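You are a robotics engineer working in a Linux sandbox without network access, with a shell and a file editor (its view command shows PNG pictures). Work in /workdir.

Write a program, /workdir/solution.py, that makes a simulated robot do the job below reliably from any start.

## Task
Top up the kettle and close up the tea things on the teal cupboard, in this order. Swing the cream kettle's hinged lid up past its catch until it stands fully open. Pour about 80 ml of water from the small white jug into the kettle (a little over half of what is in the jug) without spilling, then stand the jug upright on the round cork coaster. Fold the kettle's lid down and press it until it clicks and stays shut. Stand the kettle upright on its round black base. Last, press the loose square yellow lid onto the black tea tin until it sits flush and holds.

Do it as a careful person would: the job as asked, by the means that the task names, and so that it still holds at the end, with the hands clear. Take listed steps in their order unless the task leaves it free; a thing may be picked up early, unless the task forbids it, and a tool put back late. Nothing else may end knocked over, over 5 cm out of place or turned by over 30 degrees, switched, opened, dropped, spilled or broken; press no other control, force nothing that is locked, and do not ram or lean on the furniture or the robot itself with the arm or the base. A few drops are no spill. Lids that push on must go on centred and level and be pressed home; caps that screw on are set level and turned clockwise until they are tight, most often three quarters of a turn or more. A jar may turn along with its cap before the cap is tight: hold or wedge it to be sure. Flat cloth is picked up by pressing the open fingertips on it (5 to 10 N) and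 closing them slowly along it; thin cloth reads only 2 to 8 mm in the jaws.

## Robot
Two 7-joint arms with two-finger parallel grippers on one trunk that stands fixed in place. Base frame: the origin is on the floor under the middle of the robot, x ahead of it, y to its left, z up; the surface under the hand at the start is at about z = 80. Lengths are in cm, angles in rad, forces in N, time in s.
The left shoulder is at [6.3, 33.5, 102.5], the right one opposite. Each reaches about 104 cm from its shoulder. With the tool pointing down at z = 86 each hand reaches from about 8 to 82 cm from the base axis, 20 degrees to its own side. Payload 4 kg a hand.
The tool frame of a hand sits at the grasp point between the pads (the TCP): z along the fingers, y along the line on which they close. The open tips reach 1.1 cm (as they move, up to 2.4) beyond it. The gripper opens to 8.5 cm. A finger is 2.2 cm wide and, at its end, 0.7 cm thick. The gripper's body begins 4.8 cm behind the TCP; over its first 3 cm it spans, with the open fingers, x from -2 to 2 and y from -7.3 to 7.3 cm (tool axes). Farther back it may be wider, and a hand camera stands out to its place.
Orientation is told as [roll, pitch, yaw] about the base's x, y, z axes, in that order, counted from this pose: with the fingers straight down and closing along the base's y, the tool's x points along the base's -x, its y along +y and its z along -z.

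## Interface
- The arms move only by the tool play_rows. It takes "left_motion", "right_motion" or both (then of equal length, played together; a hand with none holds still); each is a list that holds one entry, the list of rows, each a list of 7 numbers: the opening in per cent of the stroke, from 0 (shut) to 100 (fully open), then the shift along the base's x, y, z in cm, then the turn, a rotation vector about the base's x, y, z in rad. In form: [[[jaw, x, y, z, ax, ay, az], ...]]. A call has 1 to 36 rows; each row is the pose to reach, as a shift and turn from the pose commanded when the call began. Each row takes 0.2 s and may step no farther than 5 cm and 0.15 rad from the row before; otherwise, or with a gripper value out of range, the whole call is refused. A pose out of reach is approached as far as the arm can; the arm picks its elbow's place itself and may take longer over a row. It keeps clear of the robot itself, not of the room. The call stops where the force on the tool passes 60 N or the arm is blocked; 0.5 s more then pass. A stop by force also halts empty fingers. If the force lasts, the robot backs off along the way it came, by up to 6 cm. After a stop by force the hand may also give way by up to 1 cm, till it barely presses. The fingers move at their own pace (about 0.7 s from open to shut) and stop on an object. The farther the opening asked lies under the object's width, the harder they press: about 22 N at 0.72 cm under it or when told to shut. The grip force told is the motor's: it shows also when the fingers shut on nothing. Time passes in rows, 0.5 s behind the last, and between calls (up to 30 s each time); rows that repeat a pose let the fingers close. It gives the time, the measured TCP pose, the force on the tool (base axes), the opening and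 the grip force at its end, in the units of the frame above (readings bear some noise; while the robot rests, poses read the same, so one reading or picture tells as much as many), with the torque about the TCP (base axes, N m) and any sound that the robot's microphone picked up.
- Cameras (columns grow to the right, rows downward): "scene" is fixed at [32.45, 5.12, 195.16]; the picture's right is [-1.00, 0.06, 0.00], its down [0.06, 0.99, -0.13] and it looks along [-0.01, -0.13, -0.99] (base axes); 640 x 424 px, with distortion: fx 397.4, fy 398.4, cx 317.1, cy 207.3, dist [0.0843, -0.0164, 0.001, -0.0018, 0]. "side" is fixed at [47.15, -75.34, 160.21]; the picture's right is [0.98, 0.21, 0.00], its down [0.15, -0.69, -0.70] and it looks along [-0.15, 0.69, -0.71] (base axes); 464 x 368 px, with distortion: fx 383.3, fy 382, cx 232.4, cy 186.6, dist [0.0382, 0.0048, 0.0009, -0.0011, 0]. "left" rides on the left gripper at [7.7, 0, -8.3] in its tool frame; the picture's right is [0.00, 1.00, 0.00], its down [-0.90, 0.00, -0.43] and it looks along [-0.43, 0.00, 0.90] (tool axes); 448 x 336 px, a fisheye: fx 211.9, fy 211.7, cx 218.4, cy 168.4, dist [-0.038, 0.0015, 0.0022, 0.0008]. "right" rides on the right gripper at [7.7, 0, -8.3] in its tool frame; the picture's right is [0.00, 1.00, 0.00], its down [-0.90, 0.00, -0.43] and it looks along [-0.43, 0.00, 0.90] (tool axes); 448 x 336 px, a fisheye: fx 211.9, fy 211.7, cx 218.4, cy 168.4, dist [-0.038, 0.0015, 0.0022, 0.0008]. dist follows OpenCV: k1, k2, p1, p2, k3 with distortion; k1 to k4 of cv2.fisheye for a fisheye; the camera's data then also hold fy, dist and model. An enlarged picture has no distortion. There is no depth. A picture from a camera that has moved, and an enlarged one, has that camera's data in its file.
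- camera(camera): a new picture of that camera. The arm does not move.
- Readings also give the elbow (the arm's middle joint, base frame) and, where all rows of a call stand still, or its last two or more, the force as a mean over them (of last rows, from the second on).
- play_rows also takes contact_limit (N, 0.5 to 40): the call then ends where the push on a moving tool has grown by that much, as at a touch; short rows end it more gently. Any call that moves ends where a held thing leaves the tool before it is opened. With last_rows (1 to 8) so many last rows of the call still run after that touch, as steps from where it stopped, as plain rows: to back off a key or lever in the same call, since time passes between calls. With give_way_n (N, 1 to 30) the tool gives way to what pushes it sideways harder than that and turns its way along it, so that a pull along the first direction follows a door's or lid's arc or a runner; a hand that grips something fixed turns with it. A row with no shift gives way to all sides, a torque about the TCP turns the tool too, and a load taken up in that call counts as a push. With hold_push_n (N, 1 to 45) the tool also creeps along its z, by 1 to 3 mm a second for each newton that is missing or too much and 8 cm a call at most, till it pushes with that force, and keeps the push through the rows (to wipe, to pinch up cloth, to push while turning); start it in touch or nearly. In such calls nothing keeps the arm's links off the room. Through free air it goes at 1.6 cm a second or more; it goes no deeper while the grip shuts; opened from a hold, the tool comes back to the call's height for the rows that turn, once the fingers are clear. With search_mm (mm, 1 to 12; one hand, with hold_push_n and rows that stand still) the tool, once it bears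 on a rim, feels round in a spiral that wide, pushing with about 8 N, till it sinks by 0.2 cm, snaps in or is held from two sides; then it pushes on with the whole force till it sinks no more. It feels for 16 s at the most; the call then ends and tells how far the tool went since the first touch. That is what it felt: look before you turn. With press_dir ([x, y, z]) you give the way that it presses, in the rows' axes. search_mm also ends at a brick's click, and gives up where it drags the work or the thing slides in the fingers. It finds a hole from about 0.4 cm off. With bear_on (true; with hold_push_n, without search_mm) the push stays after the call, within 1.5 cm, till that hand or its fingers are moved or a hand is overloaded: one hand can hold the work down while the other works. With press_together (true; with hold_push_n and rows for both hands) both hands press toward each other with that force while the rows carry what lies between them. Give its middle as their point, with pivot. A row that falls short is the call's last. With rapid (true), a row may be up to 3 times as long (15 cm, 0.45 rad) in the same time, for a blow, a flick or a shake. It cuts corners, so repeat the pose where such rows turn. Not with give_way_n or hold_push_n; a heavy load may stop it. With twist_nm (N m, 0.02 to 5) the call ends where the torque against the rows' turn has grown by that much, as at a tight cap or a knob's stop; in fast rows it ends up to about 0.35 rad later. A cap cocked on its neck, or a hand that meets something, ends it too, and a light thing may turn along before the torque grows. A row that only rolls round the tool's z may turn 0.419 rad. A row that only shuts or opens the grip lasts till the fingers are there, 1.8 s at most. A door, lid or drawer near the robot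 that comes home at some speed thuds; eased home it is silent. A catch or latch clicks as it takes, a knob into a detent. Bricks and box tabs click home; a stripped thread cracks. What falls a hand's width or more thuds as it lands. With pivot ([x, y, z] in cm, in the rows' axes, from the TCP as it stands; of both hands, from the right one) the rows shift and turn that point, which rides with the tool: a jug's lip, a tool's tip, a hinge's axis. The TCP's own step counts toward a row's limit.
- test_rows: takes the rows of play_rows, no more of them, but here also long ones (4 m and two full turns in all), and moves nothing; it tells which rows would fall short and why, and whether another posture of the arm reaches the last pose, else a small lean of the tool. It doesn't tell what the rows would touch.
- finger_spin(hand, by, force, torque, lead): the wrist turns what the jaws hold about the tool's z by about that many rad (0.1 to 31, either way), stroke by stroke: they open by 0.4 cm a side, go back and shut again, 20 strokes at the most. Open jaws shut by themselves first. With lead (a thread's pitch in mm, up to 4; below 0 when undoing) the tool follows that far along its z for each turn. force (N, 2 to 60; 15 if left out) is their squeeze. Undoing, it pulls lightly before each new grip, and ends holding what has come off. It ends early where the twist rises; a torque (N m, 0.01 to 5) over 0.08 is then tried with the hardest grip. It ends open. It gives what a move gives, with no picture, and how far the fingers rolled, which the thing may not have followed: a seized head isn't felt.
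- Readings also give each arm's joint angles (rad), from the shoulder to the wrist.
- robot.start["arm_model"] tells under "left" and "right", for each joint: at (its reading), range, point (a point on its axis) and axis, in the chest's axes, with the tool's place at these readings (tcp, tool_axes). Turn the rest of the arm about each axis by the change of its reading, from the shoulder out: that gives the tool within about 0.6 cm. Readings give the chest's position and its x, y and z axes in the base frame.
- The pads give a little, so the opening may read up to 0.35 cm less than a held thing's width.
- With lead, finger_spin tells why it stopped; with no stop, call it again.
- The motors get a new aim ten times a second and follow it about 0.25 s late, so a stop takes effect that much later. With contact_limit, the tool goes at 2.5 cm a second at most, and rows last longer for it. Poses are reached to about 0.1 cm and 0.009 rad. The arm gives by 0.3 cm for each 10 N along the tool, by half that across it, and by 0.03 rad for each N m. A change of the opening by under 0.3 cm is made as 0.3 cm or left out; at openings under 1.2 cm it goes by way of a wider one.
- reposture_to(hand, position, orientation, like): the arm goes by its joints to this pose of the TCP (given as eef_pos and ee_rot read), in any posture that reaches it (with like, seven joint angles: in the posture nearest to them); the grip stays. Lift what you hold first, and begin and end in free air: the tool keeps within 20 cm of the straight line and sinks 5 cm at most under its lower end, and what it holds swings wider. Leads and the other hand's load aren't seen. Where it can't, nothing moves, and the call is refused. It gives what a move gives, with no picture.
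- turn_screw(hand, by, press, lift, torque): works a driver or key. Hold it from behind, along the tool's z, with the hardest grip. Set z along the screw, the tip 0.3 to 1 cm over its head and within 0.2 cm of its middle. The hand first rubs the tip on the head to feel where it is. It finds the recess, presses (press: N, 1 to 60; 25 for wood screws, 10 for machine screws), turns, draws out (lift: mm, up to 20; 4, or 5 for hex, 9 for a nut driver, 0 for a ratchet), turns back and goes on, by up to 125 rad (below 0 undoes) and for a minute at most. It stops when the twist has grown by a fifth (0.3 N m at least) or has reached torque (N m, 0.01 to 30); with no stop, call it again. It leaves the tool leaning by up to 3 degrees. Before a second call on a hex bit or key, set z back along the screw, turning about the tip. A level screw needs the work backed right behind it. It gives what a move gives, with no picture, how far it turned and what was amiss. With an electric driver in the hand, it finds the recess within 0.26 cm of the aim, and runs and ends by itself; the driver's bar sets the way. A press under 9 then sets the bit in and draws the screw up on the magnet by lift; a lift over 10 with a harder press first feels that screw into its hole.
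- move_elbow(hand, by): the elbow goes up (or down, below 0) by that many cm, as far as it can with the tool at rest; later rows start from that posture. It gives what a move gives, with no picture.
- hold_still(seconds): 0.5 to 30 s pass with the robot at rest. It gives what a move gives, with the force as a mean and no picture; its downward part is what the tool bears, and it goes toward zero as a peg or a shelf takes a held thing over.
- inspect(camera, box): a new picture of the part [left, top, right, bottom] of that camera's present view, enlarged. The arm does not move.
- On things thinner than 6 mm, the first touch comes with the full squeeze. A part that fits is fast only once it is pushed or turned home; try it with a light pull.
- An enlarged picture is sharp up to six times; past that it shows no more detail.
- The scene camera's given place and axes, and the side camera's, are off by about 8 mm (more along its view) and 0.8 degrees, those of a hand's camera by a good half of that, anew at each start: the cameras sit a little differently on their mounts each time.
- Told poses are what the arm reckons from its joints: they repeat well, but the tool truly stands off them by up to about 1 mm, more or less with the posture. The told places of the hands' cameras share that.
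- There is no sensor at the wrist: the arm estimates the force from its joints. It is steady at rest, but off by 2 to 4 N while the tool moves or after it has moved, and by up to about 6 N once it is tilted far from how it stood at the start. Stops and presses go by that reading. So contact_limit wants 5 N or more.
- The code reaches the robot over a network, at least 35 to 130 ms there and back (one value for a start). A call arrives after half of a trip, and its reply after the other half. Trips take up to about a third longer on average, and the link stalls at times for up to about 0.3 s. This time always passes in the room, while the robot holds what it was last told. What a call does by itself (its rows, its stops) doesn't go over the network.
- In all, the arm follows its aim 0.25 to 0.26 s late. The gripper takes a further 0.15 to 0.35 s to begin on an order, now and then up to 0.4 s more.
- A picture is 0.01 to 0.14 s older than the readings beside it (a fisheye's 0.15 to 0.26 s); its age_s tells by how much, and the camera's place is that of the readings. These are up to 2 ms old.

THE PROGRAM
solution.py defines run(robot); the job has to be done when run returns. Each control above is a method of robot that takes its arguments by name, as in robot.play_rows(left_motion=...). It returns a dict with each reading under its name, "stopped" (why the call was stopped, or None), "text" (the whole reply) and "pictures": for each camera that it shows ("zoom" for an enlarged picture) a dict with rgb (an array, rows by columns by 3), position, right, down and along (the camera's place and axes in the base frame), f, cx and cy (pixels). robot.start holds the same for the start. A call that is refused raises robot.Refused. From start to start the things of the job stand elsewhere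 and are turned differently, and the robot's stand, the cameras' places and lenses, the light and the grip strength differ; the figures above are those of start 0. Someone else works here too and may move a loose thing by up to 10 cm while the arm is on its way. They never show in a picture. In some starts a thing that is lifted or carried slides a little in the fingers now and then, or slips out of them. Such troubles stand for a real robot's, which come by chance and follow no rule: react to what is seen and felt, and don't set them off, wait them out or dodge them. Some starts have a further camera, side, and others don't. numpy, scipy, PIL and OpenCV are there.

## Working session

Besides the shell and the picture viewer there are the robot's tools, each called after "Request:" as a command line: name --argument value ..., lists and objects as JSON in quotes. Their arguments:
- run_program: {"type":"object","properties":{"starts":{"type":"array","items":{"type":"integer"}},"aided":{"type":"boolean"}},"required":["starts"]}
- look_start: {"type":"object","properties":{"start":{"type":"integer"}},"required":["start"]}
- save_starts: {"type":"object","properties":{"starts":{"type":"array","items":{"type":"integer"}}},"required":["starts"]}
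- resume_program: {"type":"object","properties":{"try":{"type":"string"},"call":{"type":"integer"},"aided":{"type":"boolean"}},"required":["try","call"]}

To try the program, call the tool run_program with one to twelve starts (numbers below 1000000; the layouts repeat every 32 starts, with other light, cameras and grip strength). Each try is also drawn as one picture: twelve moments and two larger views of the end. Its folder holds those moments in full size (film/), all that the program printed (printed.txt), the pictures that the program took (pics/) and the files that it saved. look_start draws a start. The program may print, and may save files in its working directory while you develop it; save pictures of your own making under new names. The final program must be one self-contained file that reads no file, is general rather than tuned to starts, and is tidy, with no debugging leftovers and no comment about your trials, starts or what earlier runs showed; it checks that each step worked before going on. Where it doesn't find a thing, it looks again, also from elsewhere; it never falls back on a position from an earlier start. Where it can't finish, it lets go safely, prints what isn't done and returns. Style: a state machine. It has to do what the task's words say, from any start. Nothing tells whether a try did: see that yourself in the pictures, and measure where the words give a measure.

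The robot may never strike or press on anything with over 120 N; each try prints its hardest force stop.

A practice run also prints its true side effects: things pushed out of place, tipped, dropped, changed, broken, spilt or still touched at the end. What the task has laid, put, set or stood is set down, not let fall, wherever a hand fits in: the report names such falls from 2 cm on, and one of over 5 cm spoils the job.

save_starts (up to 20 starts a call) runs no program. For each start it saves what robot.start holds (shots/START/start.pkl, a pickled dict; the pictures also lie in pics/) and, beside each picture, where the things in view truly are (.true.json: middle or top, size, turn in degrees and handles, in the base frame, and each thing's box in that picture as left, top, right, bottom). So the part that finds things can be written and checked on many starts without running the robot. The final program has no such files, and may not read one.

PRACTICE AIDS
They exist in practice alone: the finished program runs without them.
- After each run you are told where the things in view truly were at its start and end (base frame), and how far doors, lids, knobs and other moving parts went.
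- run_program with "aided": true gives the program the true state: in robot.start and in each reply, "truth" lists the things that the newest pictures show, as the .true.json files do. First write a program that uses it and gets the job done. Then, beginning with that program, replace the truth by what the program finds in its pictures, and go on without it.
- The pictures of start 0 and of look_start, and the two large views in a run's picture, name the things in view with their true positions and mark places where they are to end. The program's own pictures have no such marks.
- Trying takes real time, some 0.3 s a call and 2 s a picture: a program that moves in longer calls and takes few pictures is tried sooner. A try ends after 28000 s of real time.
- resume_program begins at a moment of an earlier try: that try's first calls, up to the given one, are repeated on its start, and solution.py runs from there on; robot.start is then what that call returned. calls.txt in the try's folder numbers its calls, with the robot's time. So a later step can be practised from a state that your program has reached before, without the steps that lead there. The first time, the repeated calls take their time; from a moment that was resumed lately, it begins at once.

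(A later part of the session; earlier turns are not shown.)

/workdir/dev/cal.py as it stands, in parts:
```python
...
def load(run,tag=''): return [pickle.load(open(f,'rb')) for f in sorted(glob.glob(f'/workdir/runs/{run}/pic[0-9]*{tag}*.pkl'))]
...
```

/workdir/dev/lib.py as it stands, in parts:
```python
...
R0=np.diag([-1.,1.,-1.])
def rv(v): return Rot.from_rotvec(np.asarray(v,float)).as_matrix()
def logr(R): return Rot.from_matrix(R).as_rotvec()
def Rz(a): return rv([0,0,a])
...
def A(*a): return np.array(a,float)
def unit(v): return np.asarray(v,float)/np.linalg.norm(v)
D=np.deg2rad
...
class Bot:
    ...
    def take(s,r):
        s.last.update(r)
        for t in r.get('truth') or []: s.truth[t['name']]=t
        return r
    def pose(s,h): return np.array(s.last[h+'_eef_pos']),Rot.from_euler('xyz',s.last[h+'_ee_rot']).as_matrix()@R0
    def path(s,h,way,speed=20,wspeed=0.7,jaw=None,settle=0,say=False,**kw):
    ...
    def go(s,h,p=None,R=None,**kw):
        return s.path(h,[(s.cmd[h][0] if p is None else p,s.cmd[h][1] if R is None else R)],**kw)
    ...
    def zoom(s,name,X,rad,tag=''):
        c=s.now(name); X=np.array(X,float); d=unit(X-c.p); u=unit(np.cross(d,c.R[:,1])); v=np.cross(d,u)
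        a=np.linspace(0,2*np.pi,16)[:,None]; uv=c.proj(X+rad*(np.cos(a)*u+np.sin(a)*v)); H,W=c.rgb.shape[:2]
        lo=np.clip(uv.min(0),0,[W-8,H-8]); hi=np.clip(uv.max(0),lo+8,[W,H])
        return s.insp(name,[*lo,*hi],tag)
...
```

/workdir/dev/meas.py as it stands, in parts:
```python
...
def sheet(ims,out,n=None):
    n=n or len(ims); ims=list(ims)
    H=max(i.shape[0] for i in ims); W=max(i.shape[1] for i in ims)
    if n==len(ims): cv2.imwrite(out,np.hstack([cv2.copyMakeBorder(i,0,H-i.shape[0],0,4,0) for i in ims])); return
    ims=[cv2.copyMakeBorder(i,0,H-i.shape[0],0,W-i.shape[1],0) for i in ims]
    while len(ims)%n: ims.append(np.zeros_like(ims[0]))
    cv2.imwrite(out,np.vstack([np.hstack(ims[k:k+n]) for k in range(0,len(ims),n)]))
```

```bash
cd /workdir; head -9 runs/013_start0/printed.txt | cut -c1-330; cat > t.py <<'E'
import sys; sys.path.insert(0,'dev')
from fit import *
Ls=load('013_start0'); print([l['tag'] for l in Ls])
fs=sorted(glob.glob('runs/013_start0/pics/*zoom.png')); print(len(fs))
ims=[Ls[i]['pic']['rgb'][...,::-1] for i in (2,3,4,5,6,8)]+[cv2.imread(fs[i]) for i in(4,8,14)]
sheet(ims,'v/a.png',3)
E
python t.py
```

```text
moved gap 8.51 F [1.2, 2.0, -2.8] jug [50.8, 5.0, 85.0] 0 0.0
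at gap 8.51 F [3.2, 3.7, 0.4] jug [50.8, 5.0, 85.0] 0 0.0
grip gap 7.13 F [2.9, 4.2, 1.1] jug [50.8, 5.0, 85.0] 0 0.0
{'name': 'milk jug', 'centre': [50.8, 5.0, 85.0], 'size': [11.5, 7.5, 10.0], 'yaw': 0.0, 'tilt': 0, 'foot_top_z': [80.0, 90.0], 'handles': [[56.1, 5.0, 86.4]]} {'name': 'kettle', 'centre': [35.0, -12.8, 89.8], 'size': [21.9, 15.6, 19.6], 'yaw': 177.0, 'tilt': 0, 'foot_top_z': [80.0, 99.6], 'handles': [[25.6, -12.3, 91.3]]}
up gap 7.08 F [3.0, 3.1, -4.9] jug [50.8, 5.0, 105.9] 1 0.0
0 gap 7.08 F [2.7, 2.5, -4.7] jug [45.5, -11.5, 100.4] 3 10.0
30 gap 7.04 F [-0.3, 2.2, -3.3] jug [47.2, -11.2, 103.9] 29 10.0
40 gap 7.04 F [0.5, 1.0, -3.4] jug [47.4, -11.2, 105.3] 39 10.0
50 gap 7.04 F [1.7, 1.7, -4.1] jug [47.3, -11.2, 106.6] 49 10.0
['finger', 'finger', 'pre', 'at', 'grip', 't0', 't30', 't40', 't50', 't55', 't60', 't65', 't70', 't75', 't80', 'back']
29
```

View /workdir/v/a.png

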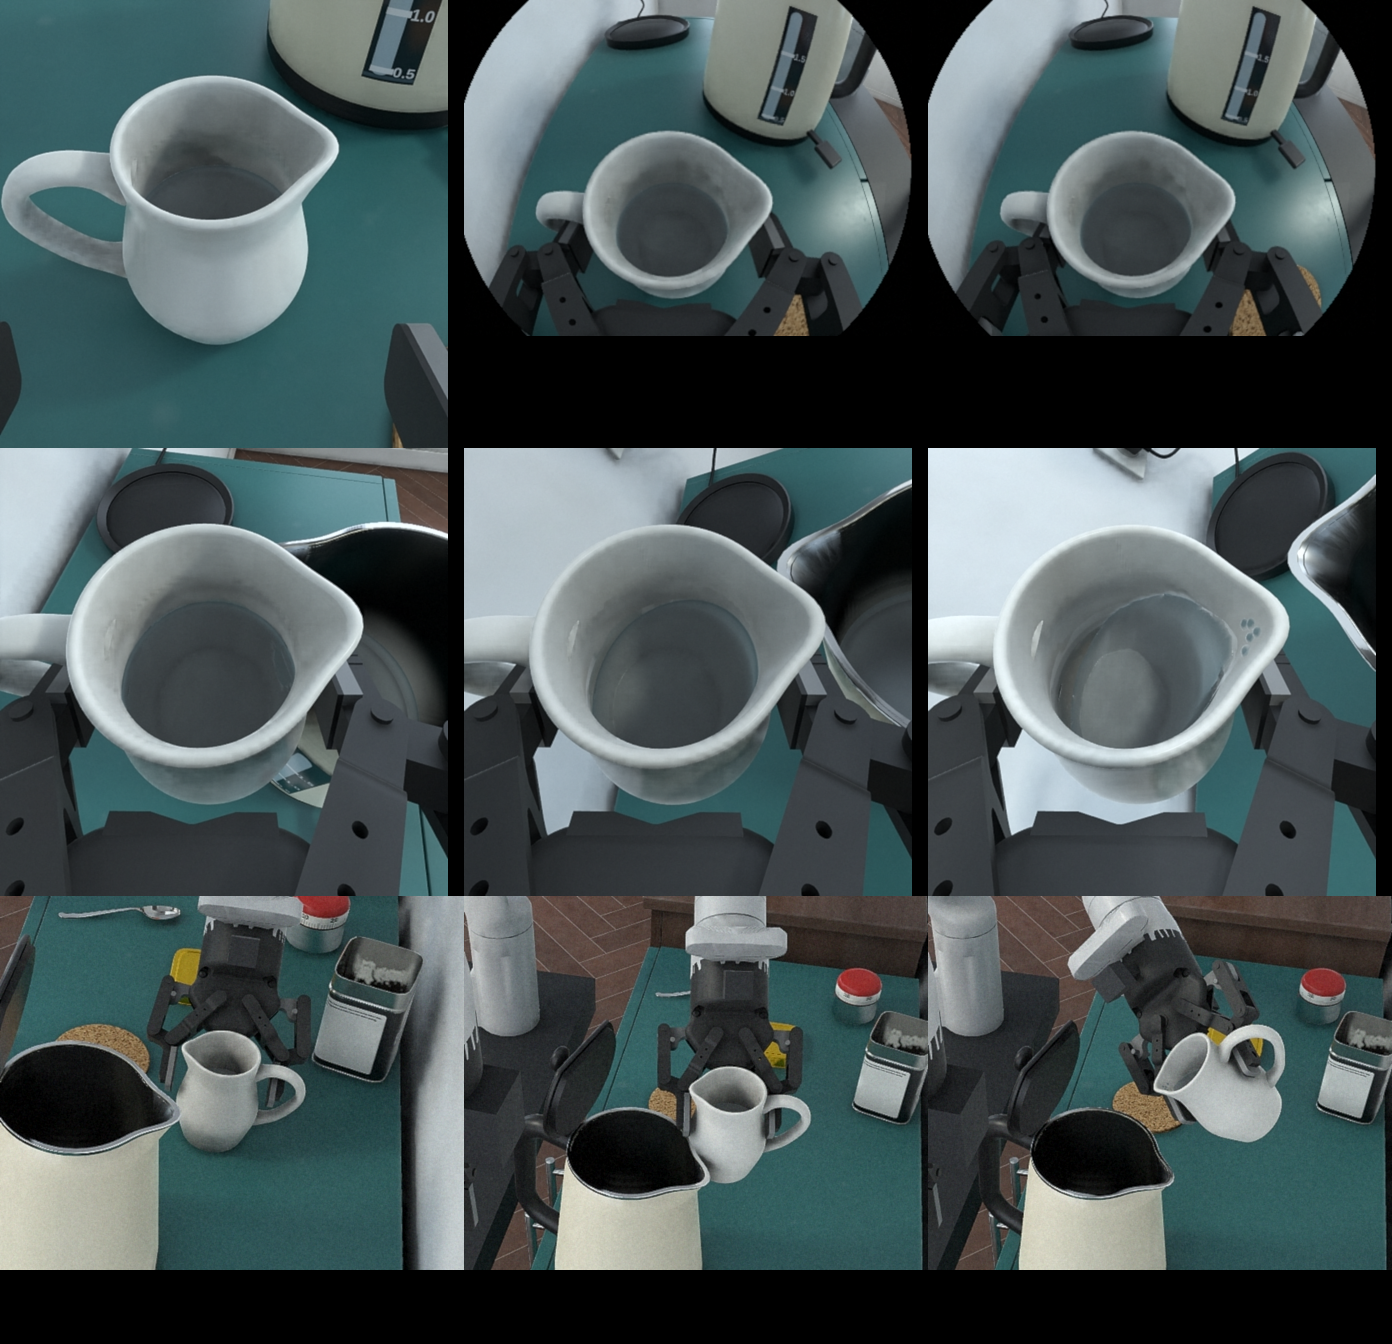

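```bash
cd /workdir; cat > solution.py <<'E'
import sys; sys.path.insert(0,'/workdir/dev')
from lib import *
def run(robot):
    b=Bot(robot); Z=A(0,0,1); rng=np.random.default_rng(int(abs(robot.start['left_eef_pos'][1])*10)); log=[]
    h='left' if robot.start['left_eef_pos'][1]>15.5 else 'right'; s=1 if h=='left' else -1; o='right' if s>0 else 'left'
    b.go(o,A(20,-55*s,122))
    def rec(tag): log.append(dict(tag=tag,cmd=b.cmd[h],pose=b.pose(h),q=np.array(b.last[h+'_joint angles']),elbow=b.last[h+'_elbow'],t=b.last['time_s'],text=b.last['text']))
    rec('start'); cur=A(0,0,0)
    def ori(c): return rv([c[0],c[1],0])@Rz(c[2])@R0
    for k in range(22):
        while 1:
            lean=rng.uniform(0,1.4); az=rng.uniform(D(80),D(280)); c=A(-lean*np.sin(az),lean*np.cos(az),s*rng.uniform(1.3,4.6))
            p=A(rng.uniform(35,56),s*rng.uniform(-12,30),rng.uniform(112,116)); W=p-31*ori(c)[:,2]
            if 32<np.linalg.norm(W-A(6.3,33.5*s,102.5))<68 and W[0]>18: break
        p0=b.cmd[h][0]; n=int(np.ceil(max(np.linalg.norm(c-cur)/.4,np.linalg.norm(p-p0)/10)))
        for i in range(1,n+1):
            b.go(h,p0+(p-p0)*i/n,ori(cur+(c-cur)*i/n),wspeed=.7 if k%3 else .35,speed=20 if k%3 else 10,settle=1); rec('fast' if k%3 else 'slow')
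        cur=c
        if k%5==4:
            b.go(h,settle=10); rec('still')
        if k%7==6:
            b.take(robot.move_elbow(hand=h,by=30)); rec('elbow')
    pickle.dump((h,robot.start['arm_model'],log),open('ik.pkl','wb'))
E
```

```text
(no output)
```

Request:
run_program --starts '[0,1]' --aided false

```text
start 0: the program ran to its end; ended at 169 s after 105 calls; force stops 0; side effects: none; picture: runs/014_start0/film.png
truly, at the start (base frame, cm): kettle lid middle [37.8, -13.0, 99.9], turned to -0.0 degrees (shut 0.0, open 82.0); milk jug middle [55.1, 3.4, 85.0], turned -177.0 degrees; kettle middle [35.0, -12.8, 89.8], turned 177.0 degrees; coaster middle [36.9, 12.5, 80.3], turned 20.0 degrees; electric kettle base top [56.1, -36.7, 81.7], turned -62.0 degrees; tea tin middle [62.0, 19.3, 85.6], turned 75.0 degrees; lid middle [46.0, 27.0, 80.9], turned 0.0 degrees; kettle switch middle [33.1, -3.0, 82.2], turned to -0.0 degrees (shut 0.0, open 14.0)
truly, at the end (base frame, cm): kettle lid middle [37.8, -13.0, 99.9], turned to -0.0 degrees (shut 0.0, open 82.0); milk jug middle [55.1, 3.4, 85.0], turned -177.0 degrees; kettle middle [35.0, -12.8, 89.8], turned 177.0 degrees; coaster middle [36.9, 12.5, 80.3], turned 20.0 degrees; electric kettle base top [56.1, -36.7, 81.7], turned -62.0 degrees; tea tin middle [62.0, 19.3, 85.6], turned 75.0 degrees; kettle switch middle [33.1, -3.0, 82.2], turned to -0.0 degrees (shut 0.0, open 14.0); lid middle [46.0, 27.0, 80.9], turned 0.0 degrees; dial middle [57.0, 38.0, 84.8], turned to 0.0 degrees (shut 0.0, open 355.0)
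truly, parts that move: kettle lid turns from 0 (shut) to 82 (open) degrees: -0 at the start, -0 to -0 on the way, -0 at the end; kettle switch turns from 0 (shut) to 14 (open) degrees: -0 at the start, -0 to -0 on the way, -0 at the end; dial turns from 0 (shut) to 355 (open) degrees: 0 at the start, 0 to 0 on the way, 0 at the end
   note: ['right hand out of reach, approached as far as the arm can: row 10 (row 10: joint 6, 7 at its end (1 is at the shoulder); short by 2.5 cm and 0.0 rad)']
   stop None at [ 22.08 -49.17 122.03] aim [ 20. -55. 122.]

start 1: the program ran to its end; ended at 176 s after 107 calls; force stops 0; side effects: none; picture: runs/014_start1/film.png
truly, at the start (base frame, cm): kettle lid middle [45.4, -16.8, 99.9], turned to -0.0 degrees (shut 0.0, open 82.0); milk jug middle [40.7, 4.1, 85.0], turned 12.0 degrees; kettle middle [45.5, -14.0, 89.8], turned 90.0 degrees; coaster middle [32.2, 20.0, 80.3], turned 61.0 degrees; electric kettle base top [40.8, -38.5, 81.7], turned -67.0 degrees; tea tin middle [60.9, 14.4, 85.6], turned -126.0 degrees; lid middle [46.0, 27.0, 80.9], turned 0.0 degrees; kettle switch middle [55.2, -11.6, 82.2], turned to -0.0 degrees (shut 0.0, open 14.0)
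truly, at the end (base frame, cm): kettle lid middle [45.4, -16.8, 99.9], turned to -0.0 degrees (shut 0.0, open 82.0); milk jug middle [40.7, 4.1, 85.0], turned 12.0 degrees; kettle middle [45.5, -14.0, 89.8], turned 90.0 degrees; coaster middle [32.2, 20.0, 80.3], turned 61.0 degrees; electric kettle base top [40.8, -38.5, 81.7], turned -67.0 degrees; tea tin middle [60.9, 14.4, 85.6], turned -126.0 degrees; kettle switch middle [55.2, -11.6, 82.2], turned to -0.0 degrees (shut 0.0, open 14.0); lid middle [46.0, 27.0, 80.9], turned 0.0 degrees; teapot middle [39.6, 75.0, 91.9], turned 0.0 degrees
truly, parts that move: kettle lid turns from 0 (shut) to 82 (open) degrees: -0 at the start, -0 to -0 on the way, -0 at the end; kettle switch turns from 0 (shut) to 14 (open) degrees: -0 at the start, -0 to -0 on the way, -0 at the end; dial turns from 0 (shut) to 355 (open) degrees: 0 at the start, 0 to 0 on the way, 0 at the end
   note: ['left hand out of reach, approached as far as the arm can: row 10 (row 10: joint 6, 7 at its end (1 is at the shoulder); short by 1.8 cm and 0.0 rad)']
   stop None at [ 21.95  49.78 121.69] aim [ 20.  55. 122.]
```

```bash
cd /workdir; cat > dev/ikfit.py <<'E'
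import sys; sys.path.insert(0,'/workdir/dev')
from lib import *
class Arm:
    def __init__(s,m,chest=A(0,0,102.48)):
        s.q0=np.array(m['at']); s.pt=np.array(m['point'])+chest; s.ax=np.array([unit(a) for a in m['axis']]); s.tcp=np.array(m['tcp'])+chest; s.R=np.array(m['tool_axes']).T; s.rng=np.array(m['range'])
    def fk(s,q):
        R=np.eye(3); t=np.zeros(3); P=[];Ax=[]
        for i in range(7):
            P.append(R@s.pt[i]+t); Ax.append(R@s.ax[i]); M=rv(Ax[-1]*(q[i]-s.q0[i])); t=M@(t-P[-1])+P[-1]; R=M@R
        p=R@s.tcp+t; P=np.array(P);Ax=np.array(Ax)
        return p,R@s.R,np.vstack([np.cross(Ax,p-P).T/100,Ax.T]),P
if __name__=='__main__':
  for run in ('014_start0','014_start1'):
    h,am,log=pickle.load(open(f'runs/{run}/ik.pkl','rb')); arm=Arm(am[h]); print(h)
    for a,b in zip(log,log[1:]):
        q=a['q'].copy(); p0,Ra,_,_=arm.fk(q); p1,Rb,_,_=arm.fk(b['q']); w=logr(Rb@Ra.T)
        for k in np.linspace(0,1,21)[1:]:
            for it in range(2):
                p,R,J,_=arm.fk(q); e=np.r_[(p0+(p1-p0)*k-p)/100,logr(rv(w*k)@Ra@R.T)]; q+=np.linalg.pinv(J)@e
        n=np.linalg.svd(J)[2][-1]; n*=np.sign(n[2])
        print('%-5s'%b['tag'],'%.1f'%(b['t']-a['t']),np.round(b['q'],2),'null %+.3f'%(n@(b['q']-q)),np.round(n,2),'err %.1f'%np.linalg.norm(p1-b['pose'][0]),'reach' if 'out of reach' in b['text'] else '')
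E
python dev/ikfit.py | head -108
```

```text
left
slow  2.0 [ 0.58  0.08 -0.02  1.28  0.    1.76  2.18] null -0.007 [ 0.66 -0.02  0.75  0.02 -0.06 -0.    0.07] err 0.1 
slow  1.9 [ 0.64  0.12 -0.03  1.26  0.01  1.74  1.76] null -0.011 [ 0.63 -0.02  0.76  0.02 -0.1  -0.    0.11] err 0.1 
slow  2.0 [ 0.7   0.17 -0.02  1.22  0.01  1.71  1.35] null -0.011 [ 0.6  -0.02  0.77  0.02 -0.14 -0.    0.14] err 0.1 
slow  1.9 [0.76 0.22 0.   1.18 0.02 1.69 0.95] null -0.011 [ 0.57 -0.02  0.78  0.02 -0.18 -0.    0.17] err 0.0 
slow  2.0 [0.83 0.27 0.03 1.14 0.01 1.66 0.56] null -0.010 [ 0.54 -0.02  0.79  0.02 -0.22 -0.    0.19] err 0.1 
slow  1.9 [0.9  0.32 0.08 1.09 0.   1.65 0.17] null -0.009 [ 0.5  -0.01  0.79  0.02 -0.27 -0.    0.21] err 0.0 
slow  2.0 [ 0.98  0.38  0.18  1.03 -0.04  1.64 -0.2 ] null +0.051 [ 0.46  0.    0.8   0.02 -0.32  0.    0.23] err 0.0 
fast  1.4 [ 0.84  0.26  0.1   1.24 -0.2   1.42  0.18] null -0.012 [ 0.55 -0.01  0.78  0.02 -0.24  0.04  0.19] err 0.0 
fast  1.3 [ 0.67  0.18  0.05  1.44 -0.44  1.24  0.67] null -0.010 [ 0.61 -0.02  0.76  0.02 -0.17  0.06  0.14] err 0.0 
fast  1.5 [ 0.45  0.13 -0.07  1.63 -0.73  1.13  1.24] null -0.127 [ 0.64 -0.02  0.75  0.02 -0.12  0.08  0.09] err 0.1 
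fast  1.3 [ 0.5   0.14 -0.03  1.56 -0.58  1.12  0.83] null -0.006 [ 0.63 -0.02  0.75  0.02 -0.14  0.07  0.11] err 0.1 
fast  1.4 [ 0.56  0.16  0.01  1.49 -0.41  1.13  0.42] null -0.008 [ 0.62 -0.02  0.75  0.02 -0.17  0.05  0.14] err 0.0 
fast  1.4 [ 0.63  0.18  0.06  1.44 -0.26  1.12  0.03] null -0.007 [ 0.6  -0.01  0.76  0.02 -0.2   0.04  0.16] err 0.0 
fast  1.3 [ 0.71  0.21  0.11  1.4  -0.1   1.13 -0.35] null -0.008 [ 0.58 -0.01  0.76  0.02 -0.23  0.02  0.18] err 0.0 
fast  1.4 [ 0.79  0.24  0.18  1.36  0.04  1.12 -0.72] null -0.006 [ 0.56  0.    0.76  0.02 -0.26 -0.01  0.2 ] err 0.1 
fast  1.3 [ 0.87  0.28  0.26  1.36  0.17  1.1  -1.09] null -0.007 [ 0.54  0.02  0.76  0.02 -0.3  -0.03  0.22] err 0.1 
slow  1.4 [ 1.07  0.25  0.26  1.44  0.38  1.1  -1.36] null -0.003 [ 0.57  0.02  0.76  0.02 -0.25 -0.07  0.2 ] err 0.0 
slow  1.3 [ 1.25  0.26  0.24  1.47  0.55  1.19 -1.6 ] null -0.005 [ 0.56  0.02  0.76  0.02 -0.24 -0.11  0.19] err 0.1 
fast  1.4 [ 1.18  0.35  0.23  1.33  0.52  1.46 -1.25] null -0.006 [ 0.52  0.02  0.78  0.02 -0.26 -0.12  0.21] err 0.1 
fast  1.3 [ 1.11  0.44  0.22  1.22  0.54  1.68 -0.92] null -0.003 [ 0.47  0.02  0.79  0.02 -0.29 -0.14  0.24] err 0.1 
fast  1.4 [ 1.07  0.53  0.25  1.18  0.58  1.84 -0.61] null +0.049 [ 0.44  0.02  0.79  0.02 -0.29 -0.17  0.26] err 0.1 
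fast  1.4 [ 1.    0.61  0.24  1.19  0.67  1.96 -0.32] null -0.002 [ 0.42  0.04  0.79  0.02 -0.28 -0.2   0.28] err 0.0 
fast  1.3 [ 1.    0.69  0.35  1.27  0.74  2.   -0.03] null +0.147 [ 0.42  0.04  0.78  0.02 -0.26 -0.25  0.29] err 0.0 
still 2.8 [ 1.    0.69  0.35  1.27  0.74  2.   -0.04] null -0.001 [ 0.41  0.07  0.78  0.02 -0.27 -0.24  0.3 ] err 0.0 
fast  1.3 [ 0.94  0.55  0.35  1.23  0.59  1.91 -0.13] null -0.005 [ 0.44  0.06  0.79  0.02 -0.27 -0.17  0.28] err 0.0 
fast  1.4 [ 0.86  0.41  0.35  1.21  0.41  1.81 -0.21] null -0.005 [ 0.48  0.05  0.8   0.02 -0.25 -0.11  0.25] err 0.0 
fast  1.4 [ 0.73  0.29  0.37  1.24  0.19  1.7  -0.26] null -0.008 [ 0.53  0.04  0.79  0.02 -0.21 -0.04  0.21] err 0.1 
fast  1.3 [ 0.56  0.21  0.4   1.29 -0.08  1.61 -0.23] null -0.009 [ 0.58  0.03  0.78  0.02 -0.17  0.01  0.17] err 0.1 
slow  1.8 [ 0.74  0.11  0.36  1.42  0.13  1.54 -0.67] null -0.006 [ 0.65  0.    0.75  0.02 -0.08 -0.01  0.1 ] err 0.1 
slow  1.7 [ 0.89  0.04  0.27  1.53  0.33  1.54 -1.15] null -0.006 [ 0.68 -0.01  0.73  0.02 -0.03 -0.01  0.04] err 0.1 
slow  1.8 [ 1.02  0.03  0.16  1.62  0.49  1.61 -1.61] null -0.007 [ 0.69 -0.02  0.72  0.02 -0.01 -0.01  0.02] err 0.0 
elbow 0.8 [ 1.01  0.03  0.16  1.62  0.49  1.61 -1.61] null -0.001 [ 0.69 -0.02  0.72  0.02 -0.01 -0.01  0.02] err 0.0 reach
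fast  1.4 [ 1.02  0.06  0.13  1.61  0.54  1.48 -1.4 ] null -0.008 [ 0.68 -0.01  0.73  0.02 -0.04 -0.03  0.05] err 0.0 
fast  1.4 [ 1.02  0.1   0.1   1.62  0.61  1.34 -1.2 ] null -0.008 [ 0.66 -0.01  0.74  0.02 -0.08 -0.05  0.08] err 0.1 
fast  1.3 [ 1.01  0.14  0.08  1.64  0.7   1.18 -1.02] null -0.007 [ 0.64 -0.01  0.75  0.02 -0.12 -0.08  0.1 ] err 0.0 
fast  1.4 [ 1.06  0.2   0.12  1.66  0.82  1.04 -0.86] null +0.072 [ 0.61 -0.01  0.75  0.02 -0.17 -0.12  0.13] err 0.0 
fast  1.3 [ 1.07  0.25  0.04  1.55  0.74  1.19 -0.48] null -0.004 [ 0.58 -0.02  0.76  0.02 -0.2  -0.13  0.15] err 0.1 
fast  1.4 [ 1.09  0.32 -0.04  1.41  0.68  1.36 -0.12] null -0.003 [ 0.54 -0.03  0.77  0.02 -0.25 -0.14  0.18] err 0.0 
fast  1.3 [ 1.1   0.39 -0.12  1.26  0.64  1.52  0.23] null -0.003 [ 0.49 -0.04  0.78  0.02 -0.29 -0.15  0.21] err 0.1 
fast  1.4 [ 1.12  0.49 -0.19  1.1   0.61  1.68  0.57] null -0.002 [ 0.42 -0.06  0.79  0.02 -0.35 -0.16  0.23] err 0.1 
slow  1.6 [ 0.93  0.37 -0.17  1.18  0.46  1.63  0.58] null -0.005 [ 0.48 -0.05  0.79  0.02 -0.29 -0.11  0.22] err 0.0 
slow  1.6 [ 0.74  0.31 -0.13  1.19  0.29  1.63  0.63] null -0.005 [ 0.52 -0.04  0.79  0.02 -0.25 -0.06  0.21] err 0.1 
slow  1.6 [ 0.55  0.31 -0.07  1.13  0.15  1.71  0.7 ] null -0.006 [ 0.51 -0.03  0.79  0.02 -0.25 -0.03  0.21] err 0.0 
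still 2.7 [ 0.55  0.31 -0.07  1.13  0.15  1.71  0.7 ] null +0.001 [ 0.51 -0.03  0.79  0.02 -0.25 -0.03  0.21] err 0.1 
fast  1.2 [ 0.7   0.25 -0.06  1.26  0.29  1.61  0.34] null -0.002 [ 0.56 -0.03  0.78  0.02 -0.2  -0.05  0.18] err 0.1 
fast  1.1 [ 0.91  0.22  0.01  1.37  0.44  1.56 -0.04] null +0.088 [ 0.58 -0.03  0.77  0.02 -0.17 -0.08  0.16] err 0.0 
fast  1.2 [ 1.18  0.23  0.17  1.47  0.56  1.52 -0.41] null +0.207 [ 0.59 -0.02  0.77  0.02 -0.16 -0.1   0.15] err 0.0 
fast  1.4 [ 1.12  0.21  0.15  1.51  0.6   1.51 -0.1 ] null -0.008 [ 0.6  -0.    0.77  0.02 -0.14 -0.1   0.14] err 0.0 
fast  1.3 [1.06 0.2  0.13 1.56 0.65 1.49 0.2 ] null -0.008 [ 0.61 -0.    0.76  0.02 -0.13 -0.1   0.13] err 0.1 
fast  1.4 [1.   0.19 0.13 1.6  0.7  1.47 0.51] null -0.006 [ 0.62 -0.01  0.76  0.02 -0.12 -0.1   0.12] err 0.1 
slow  1.7 [0.97 0.2  0.17 1.54 0.61 1.46 0.26] null -0.008 [ 0.61 -0.    0.76  0.02 -0.14 -0.09  0.13] err 0.0 
slow  1.8 [0.94 0.21 0.21 1.49 0.52 1.45 0.02] null -0.007 [ 0.6   0.01  0.77  0.02 -0.16 -0.08  0.15] err 0.0 
slow  1.7 [ 0.91  0.23  0.26  1.44  0.42  1.45 -0.22] null -0.009 [ 0.58  0.01  0.77  0.02 -0.18 -0.07  0.17] err 0.0 
slow  1.8 [ 0.87  0.26  0.31  1.37  0.32  1.47 -0.46] null -0.007 [ 0.56  0.02  0.78  0.02 -0.21 -0.06  0.19] err 0.1 
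slow  1.8 [ 0.83  0.3   0.36  1.31  0.21  1.5  -0.71] null -0.008 [ 0.53  0.04  0.78  0.02 -0.24 -0.05  0.22] err 0.0 
slow  1.7 [ 0.83  0.34  0.46  1.25  0.09  1.53 -0.94] null +0.053 [ 0.5   0.05  0.78  0.02 -0.27 -0.02  0.24] err 0.1 
slow  1.8 [ 0.78  0.39  0.52  1.18 -0.03  1.59 -1.2 ] null -0.008 [ 0.46  0.08  0.79  0.02 -0.31  0.01  0.26] err 0.0 
fast  1.3 [ 0.95  0.1   0.48  1.53  0.04  1.26 -1.42] null -0.001 [ 0.65  0.01  0.74  0.02 -0.09 -0.    0.1 ] err 0.0 
fast  1.4 [ 1.04 -0.16  0.32  1.83  0.2   0.94 -1.75] null -0.007 [ 0.74 -0.06  0.6   0.02  0.21  0.03 -0.2 ] err 0.1 
elbow 0.9 [ 1.04 -0.16  0.32  1.83  0.2   0.95 -1.75] null -0.001 [ 0.74 -0.06  0.6   0.02  0.21  0.03 -0.2 ] err 0.1 reach
fast  1.3 [ 1.08 -0.05  0.35  1.67  0.11  1.12 -1.42] null -0.013 [ 0.73 -0.03  0.68  0.02  0.07  0.01 -0.06] err 0.1 
fast  1.4 [ 1.07  0.06  0.36  1.5   0.02  1.3  -1.09] null -0.010 [ 0.67 -0.    0.74  0.02 -0.06 -0.    0.06] err 0.0 
fast  1.3 [ 1.02  0.19  0.34  1.32 -0.07  1.48 -0.78] null -0.008 [ 0.59  0.02  0.77  0.02 -0.17  0.01  0.16] err 0.0 
fast  1.4 [ 1.    0.32  0.35  1.13 -0.16  1.68 -0.48] null +0.074 [ 0.51  0.02  0.79  0.02 -0.25  0.03  0.22] err 0.1 
still 2.7 [ 1.    0.32  0.35  1.13 -0.16  1.68 -0.48] null -0.000 [ 0.5   0.03  0.79  0.02 -0.26  0.03  0.22] err 0.0 
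slow  2.0 [ 1.06  0.11  0.35  1.46  0.06  1.2  -0.5 ] null -0.014 [ 0.64  0.01  0.75  0.02 -0.12 -0.01  0.11] err 0.0 
slow  2.1 [ 1.05 -0.03  0.34  1.82  0.39  0.64 -0.7 ] null -0.016 [ 0.72 -0.03  0.69  0.02  0.06  0.01 -0.05] err 0.1 
slow  2.7 [ 0.87 -0.01  0.26  2.13  2.05  0.25 -2.28] null -0.015 [ 0.71 -0.02  0.7   0.02 -0.02  0.01  0.03] err 0.1 
fast  3.0 [ 1.31 -0.29  0.69  2.1   0.74  0.44 -0.66] null +0.129 [ 0.57 -0.12  0.38  0.01  0.52  0.15 -0.48] err 0.0 
fast  1.4 [ 1.47 -0.52  0.76  2.    0.6   0.91 -0.28] null -0.005 [ 0.56 -0.26  0.12  0.    0.51  0.28 -0.52] err 0.0 
fast  1.3 [ 1.52 -0.66  0.78  1.89  0.52  1.31  0.  ] null +0.002 [-0.55  0.32  0.06  0.   -0.43 -0.3   0.55] err 0.1 
fast  1.4 [ 1.4  -0.45  0.7   1.9   0.5   1.2  -0.35] null +0.008 [ 0.67 -0.25  0.22  0.    0.4   0.23 -0.47] err 0.0 
fast  1.3 [ 1.26 -0.28  0.54  1.89  0.53  1.15 -0.77] null -0.028 [ 0.75 -0.14  0.47  0.01  0.28  0.16 -0.3 ] err 0.1 
fast  1.4 [ 1.19 -0.13  0.38  1.85  0.61  1.18 -1.25] null -0.031 [ 0.75 -0.06  0.63  0.02  0.12  0.08 -0.12] err 0.1 
fast  1.4 [ 1.2   0.01  0.28  1.79  0.73  1.24 -1.75] null -0.024 [ 0.7  -0.02  0.71  0.02 -0.   -0.01  0.01] err 0.0 
fast  1.3 [ 1.25  0.16  0.26  1.72  0.82  1.33 -2.2 ] null -0.012 [ 0.64  0.01  0.75  0.02 -0.1  -0.1   0.1 ] err 0.0 
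fast  1.4 [ 1.36  0.32  0.35  1.63  0.88  1.4  -2.58] null +0.064 [ 0.56  0.03  0.77  0.02 -0.19 -0.19  0.15] err 0.0 
slow  1.9 [ 1.3   0.27  0.29  1.62  0.83  1.37 -2.19] null -0.006 [ 0.58  0.02  0.77  0.02 -0.18 -0.16  0.15] err 0.1 
slow  2.0 [ 1.23  0.23  0.24  1.61  0.76  1.34 -1.78] null -0.008 [ 0.6   0.01  0.76  0.02 -0.16 -0.13  0.14] err 0.0 
slow  2.0 [ 1.17  0.19  0.19  1.6   0.7   1.3  -1.39] null -0.006 [ 0.61  0.    0.76  0.02 -0.14 -0.1   0.13] err 0.0 
slow  1.9 [ 1.1   0.16  0.15  1.59  0.62  1.26 -0.97] null -0.008 [ 0.63 -0.01  0.75  0.02 -0.13 -0.08  0.11] err 0.0 
slow  2.0 [ 1.03  0.13  0.12  1.6   0.54  1.21 -0.55] null -0.011 [ 0.65 -0.01  0.75  0.02 -0.11 -0.06  0.1 ] err 0.1 
slow  1.9 [ 0.96  0.1   0.1   1.6   0.44  1.16 -0.12] null -0.011 [ 0.66 -0.01  0.74  0.02 -0.09 -0.04  0.09] err 0.1 
slow  2.0 [0.89 0.08 0.08 1.6  0.32 1.12 0.34] null -0.011 [ 0.67 -0.02  0.73  0.02 -0.08 -0.02  0.07] err 0.0 
slow  1.9 [0.82 0.06 0.08 1.61 0.2  1.08 0.8 ] null -0.009 [ 0.68 -0.02  0.73  0.02 -0.06 -0.01  0.06] err 0.0 
fast  1.4 [0.82 0.06 0.09 1.64 0.16 0.95 0.44] null -0.010 [ 0.68 -0.02  0.73  0.02 -0.08 -0.01  0.07] err 0.0 
fast  1.4 [0.82 0.08 0.11 1.68 0.11 0.8  0.08] null -0.010 [ 0.67 -0.01  0.73  0.02 -0.11 -0.01  0.1 ] err 0.1 
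fast  1.3 [ 0.82  0.09  0.13  1.72  0.04  0.65 -0.25] null -0.011 [ 0.66 -0.01  0.73  0.02 -0.16 -0.    0.14] err 0.1 
fast  1.4 [ 0.83  0.12  0.16  1.77 -0.06  0.48 -0.55] null -0.009 [ 0.62 -0.01  0.71  0.02 -0.25  0.01  0.22] err 0.0 
fast  1.3 [ 0.84  0.16  0.17  1.8  -0.22  0.32 -0.78] null -0.004 [ 0.55 -0.    0.64  0.02 -0.4   0.03  0.35] err 0.1 
fast  1.4 [ 0.75  0.21  0.08  1.82 -0.64  0.18 -0.76] null +0.122 [ 0.39 -0.01  0.47  0.01 -0.58  0.06  0.53] err 0.1 
fast  1.4 [ 0.23  0.33 -0.58  1.83 -0.98 -0.07 -0.7 ] null +0.004 [ 0.18 -0.04  0.24  0.01  0.65  0.08 -0.7 ] err 0.0 
still 2.8 [ 0.23  0.33 -0.58  1.83 -0.98 -0.07 -0.7 ] null +0.003 [ 0.17 -0.04  0.24  0.01  0.65  0.08 -0.7 ] err 0.1 
fast  2.0 [ 1.32  0.26  0.73  1.74 -0.34  0.3  -1.19] null -0.095 [ 0.35  0.08  0.49  0.01 -0.59  0.07  0.52] err 0.1 
fast  1.6 [ 1.54  0.33  0.97  1.62  0.02  0.56 -1.23] null -0.008 [ 0.34  0.14  0.56  0.01 -0.57 -0.    0.47] err 0.1 
fast  1.5 [ 1.57  0.41  0.98  1.51  0.22  0.8  -1.06] null -0.014 [ 0.33  0.18  0.63  0.01 -0.53 -0.06  0.42] err 0.0 
fast  1.6 [ 1.54  0.49  0.96  1.41  0.37  1.01 -0.82] null -0.013 [ 0.32  0.19  0.67  0.01 -0.51 -0.12  0.38] err 0.1 
fast  1.6 [ 1.52  0.6   0.95  1.36  0.5   1.16 -0.56] null +0.020 [ 0.31  0.2   0.69  0.01 -0.49 -0.17  0.35] err 0.1 
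fast  1.5 [ 1.48  0.7   0.92  1.35  0.64  1.28 -0.31] null -0.013 [ 0.29  0.22  0.69  0.01 -0.48 -0.23  0.33] err 0.1 
fast  1.6 [ 1.46  0.79  0.92  1.39  0.77  1.35 -0.06] null +0.014 [ 0.29  0.23  0.69  0.01 -0.46 -0.29  0.31] err 0.1 
elbow 1.8 [ 1.21  0.67  0.41  1.38  1.05  1.57 -0.24] null -0.695 [ 0.28  0.24  0.68  0.01 -0.46 -0.29  0.31] err 0.0 reach
slow  1.5 [ 1.27  0.49  0.35  1.5   0.97  1.48 -0.33] null -0.003 [ 0.48  0.06  0.76  0.02 -0.27 -0.26  0.18] err 0.0 
slow  1.6 [ 1.32  0.31  0.28  1.63  0.91  1.38 -0.45] null -0.008 [ 0.57  0.03  0.77  0.02 -0.19 -0.19  0.15] err 0.1 
slow  1.5 [ 1.37  0.13  0.23  1.78  0.88  1.24 -0.59] null -0.009 [ 0.65 -0.    0.75  0.02 -0.09 -0.09  0.08] err 0.1 
right
slow  2.0 [ 0.6   0.09 -0.01  1.27  0.06  1.75  2.18] null -0.009 [ 0.65 -0.02  0.75  0.02 -0.07 -0.    0.08] err 0.1 
slow  2.0 [ 0.64  0.1  -0.01  1.29  0.13  1.69  1.77] null -0.010 [ 0.65 -0.02  0.75  0.02 -0.08 -0.01  0.09] err 0.0 Traceback (most recent call last):
  File "/workdir/dev/ikfit.py", line 21, in <module>
    print('%-5s'%b['tag'],'%.1f'%(b['t']-a['t']),np.round(b['q'],2),'null %+.3f'%(n@(b['q']-q)),np.round(n,2),'err %.1f'%np.linalg.norm(p1-b['pose'][0]),'reach' if 'out of reach' in b['text'] else '')
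    ~~~~~^^^^^^^^^^^^^^^^^^^^^^^^^^^^^^^^^^^^^^^^^^^^^^^^^^^^^^^^^^^^^^^^^^^^^^^^^^^^^^^^^^^^^^^^^^^^^^^^^^^^^^^^^^^^^^^^^^^^^^^^^^^^^^^^^^^^^^^^^^^^^^^^^^^^^^^^^^^^^^^^^^^^^^^^^^^^^^^^^^^^^^^^^^^^^^^
BrokenPipeError: [Errno 32] Broken pipe
```

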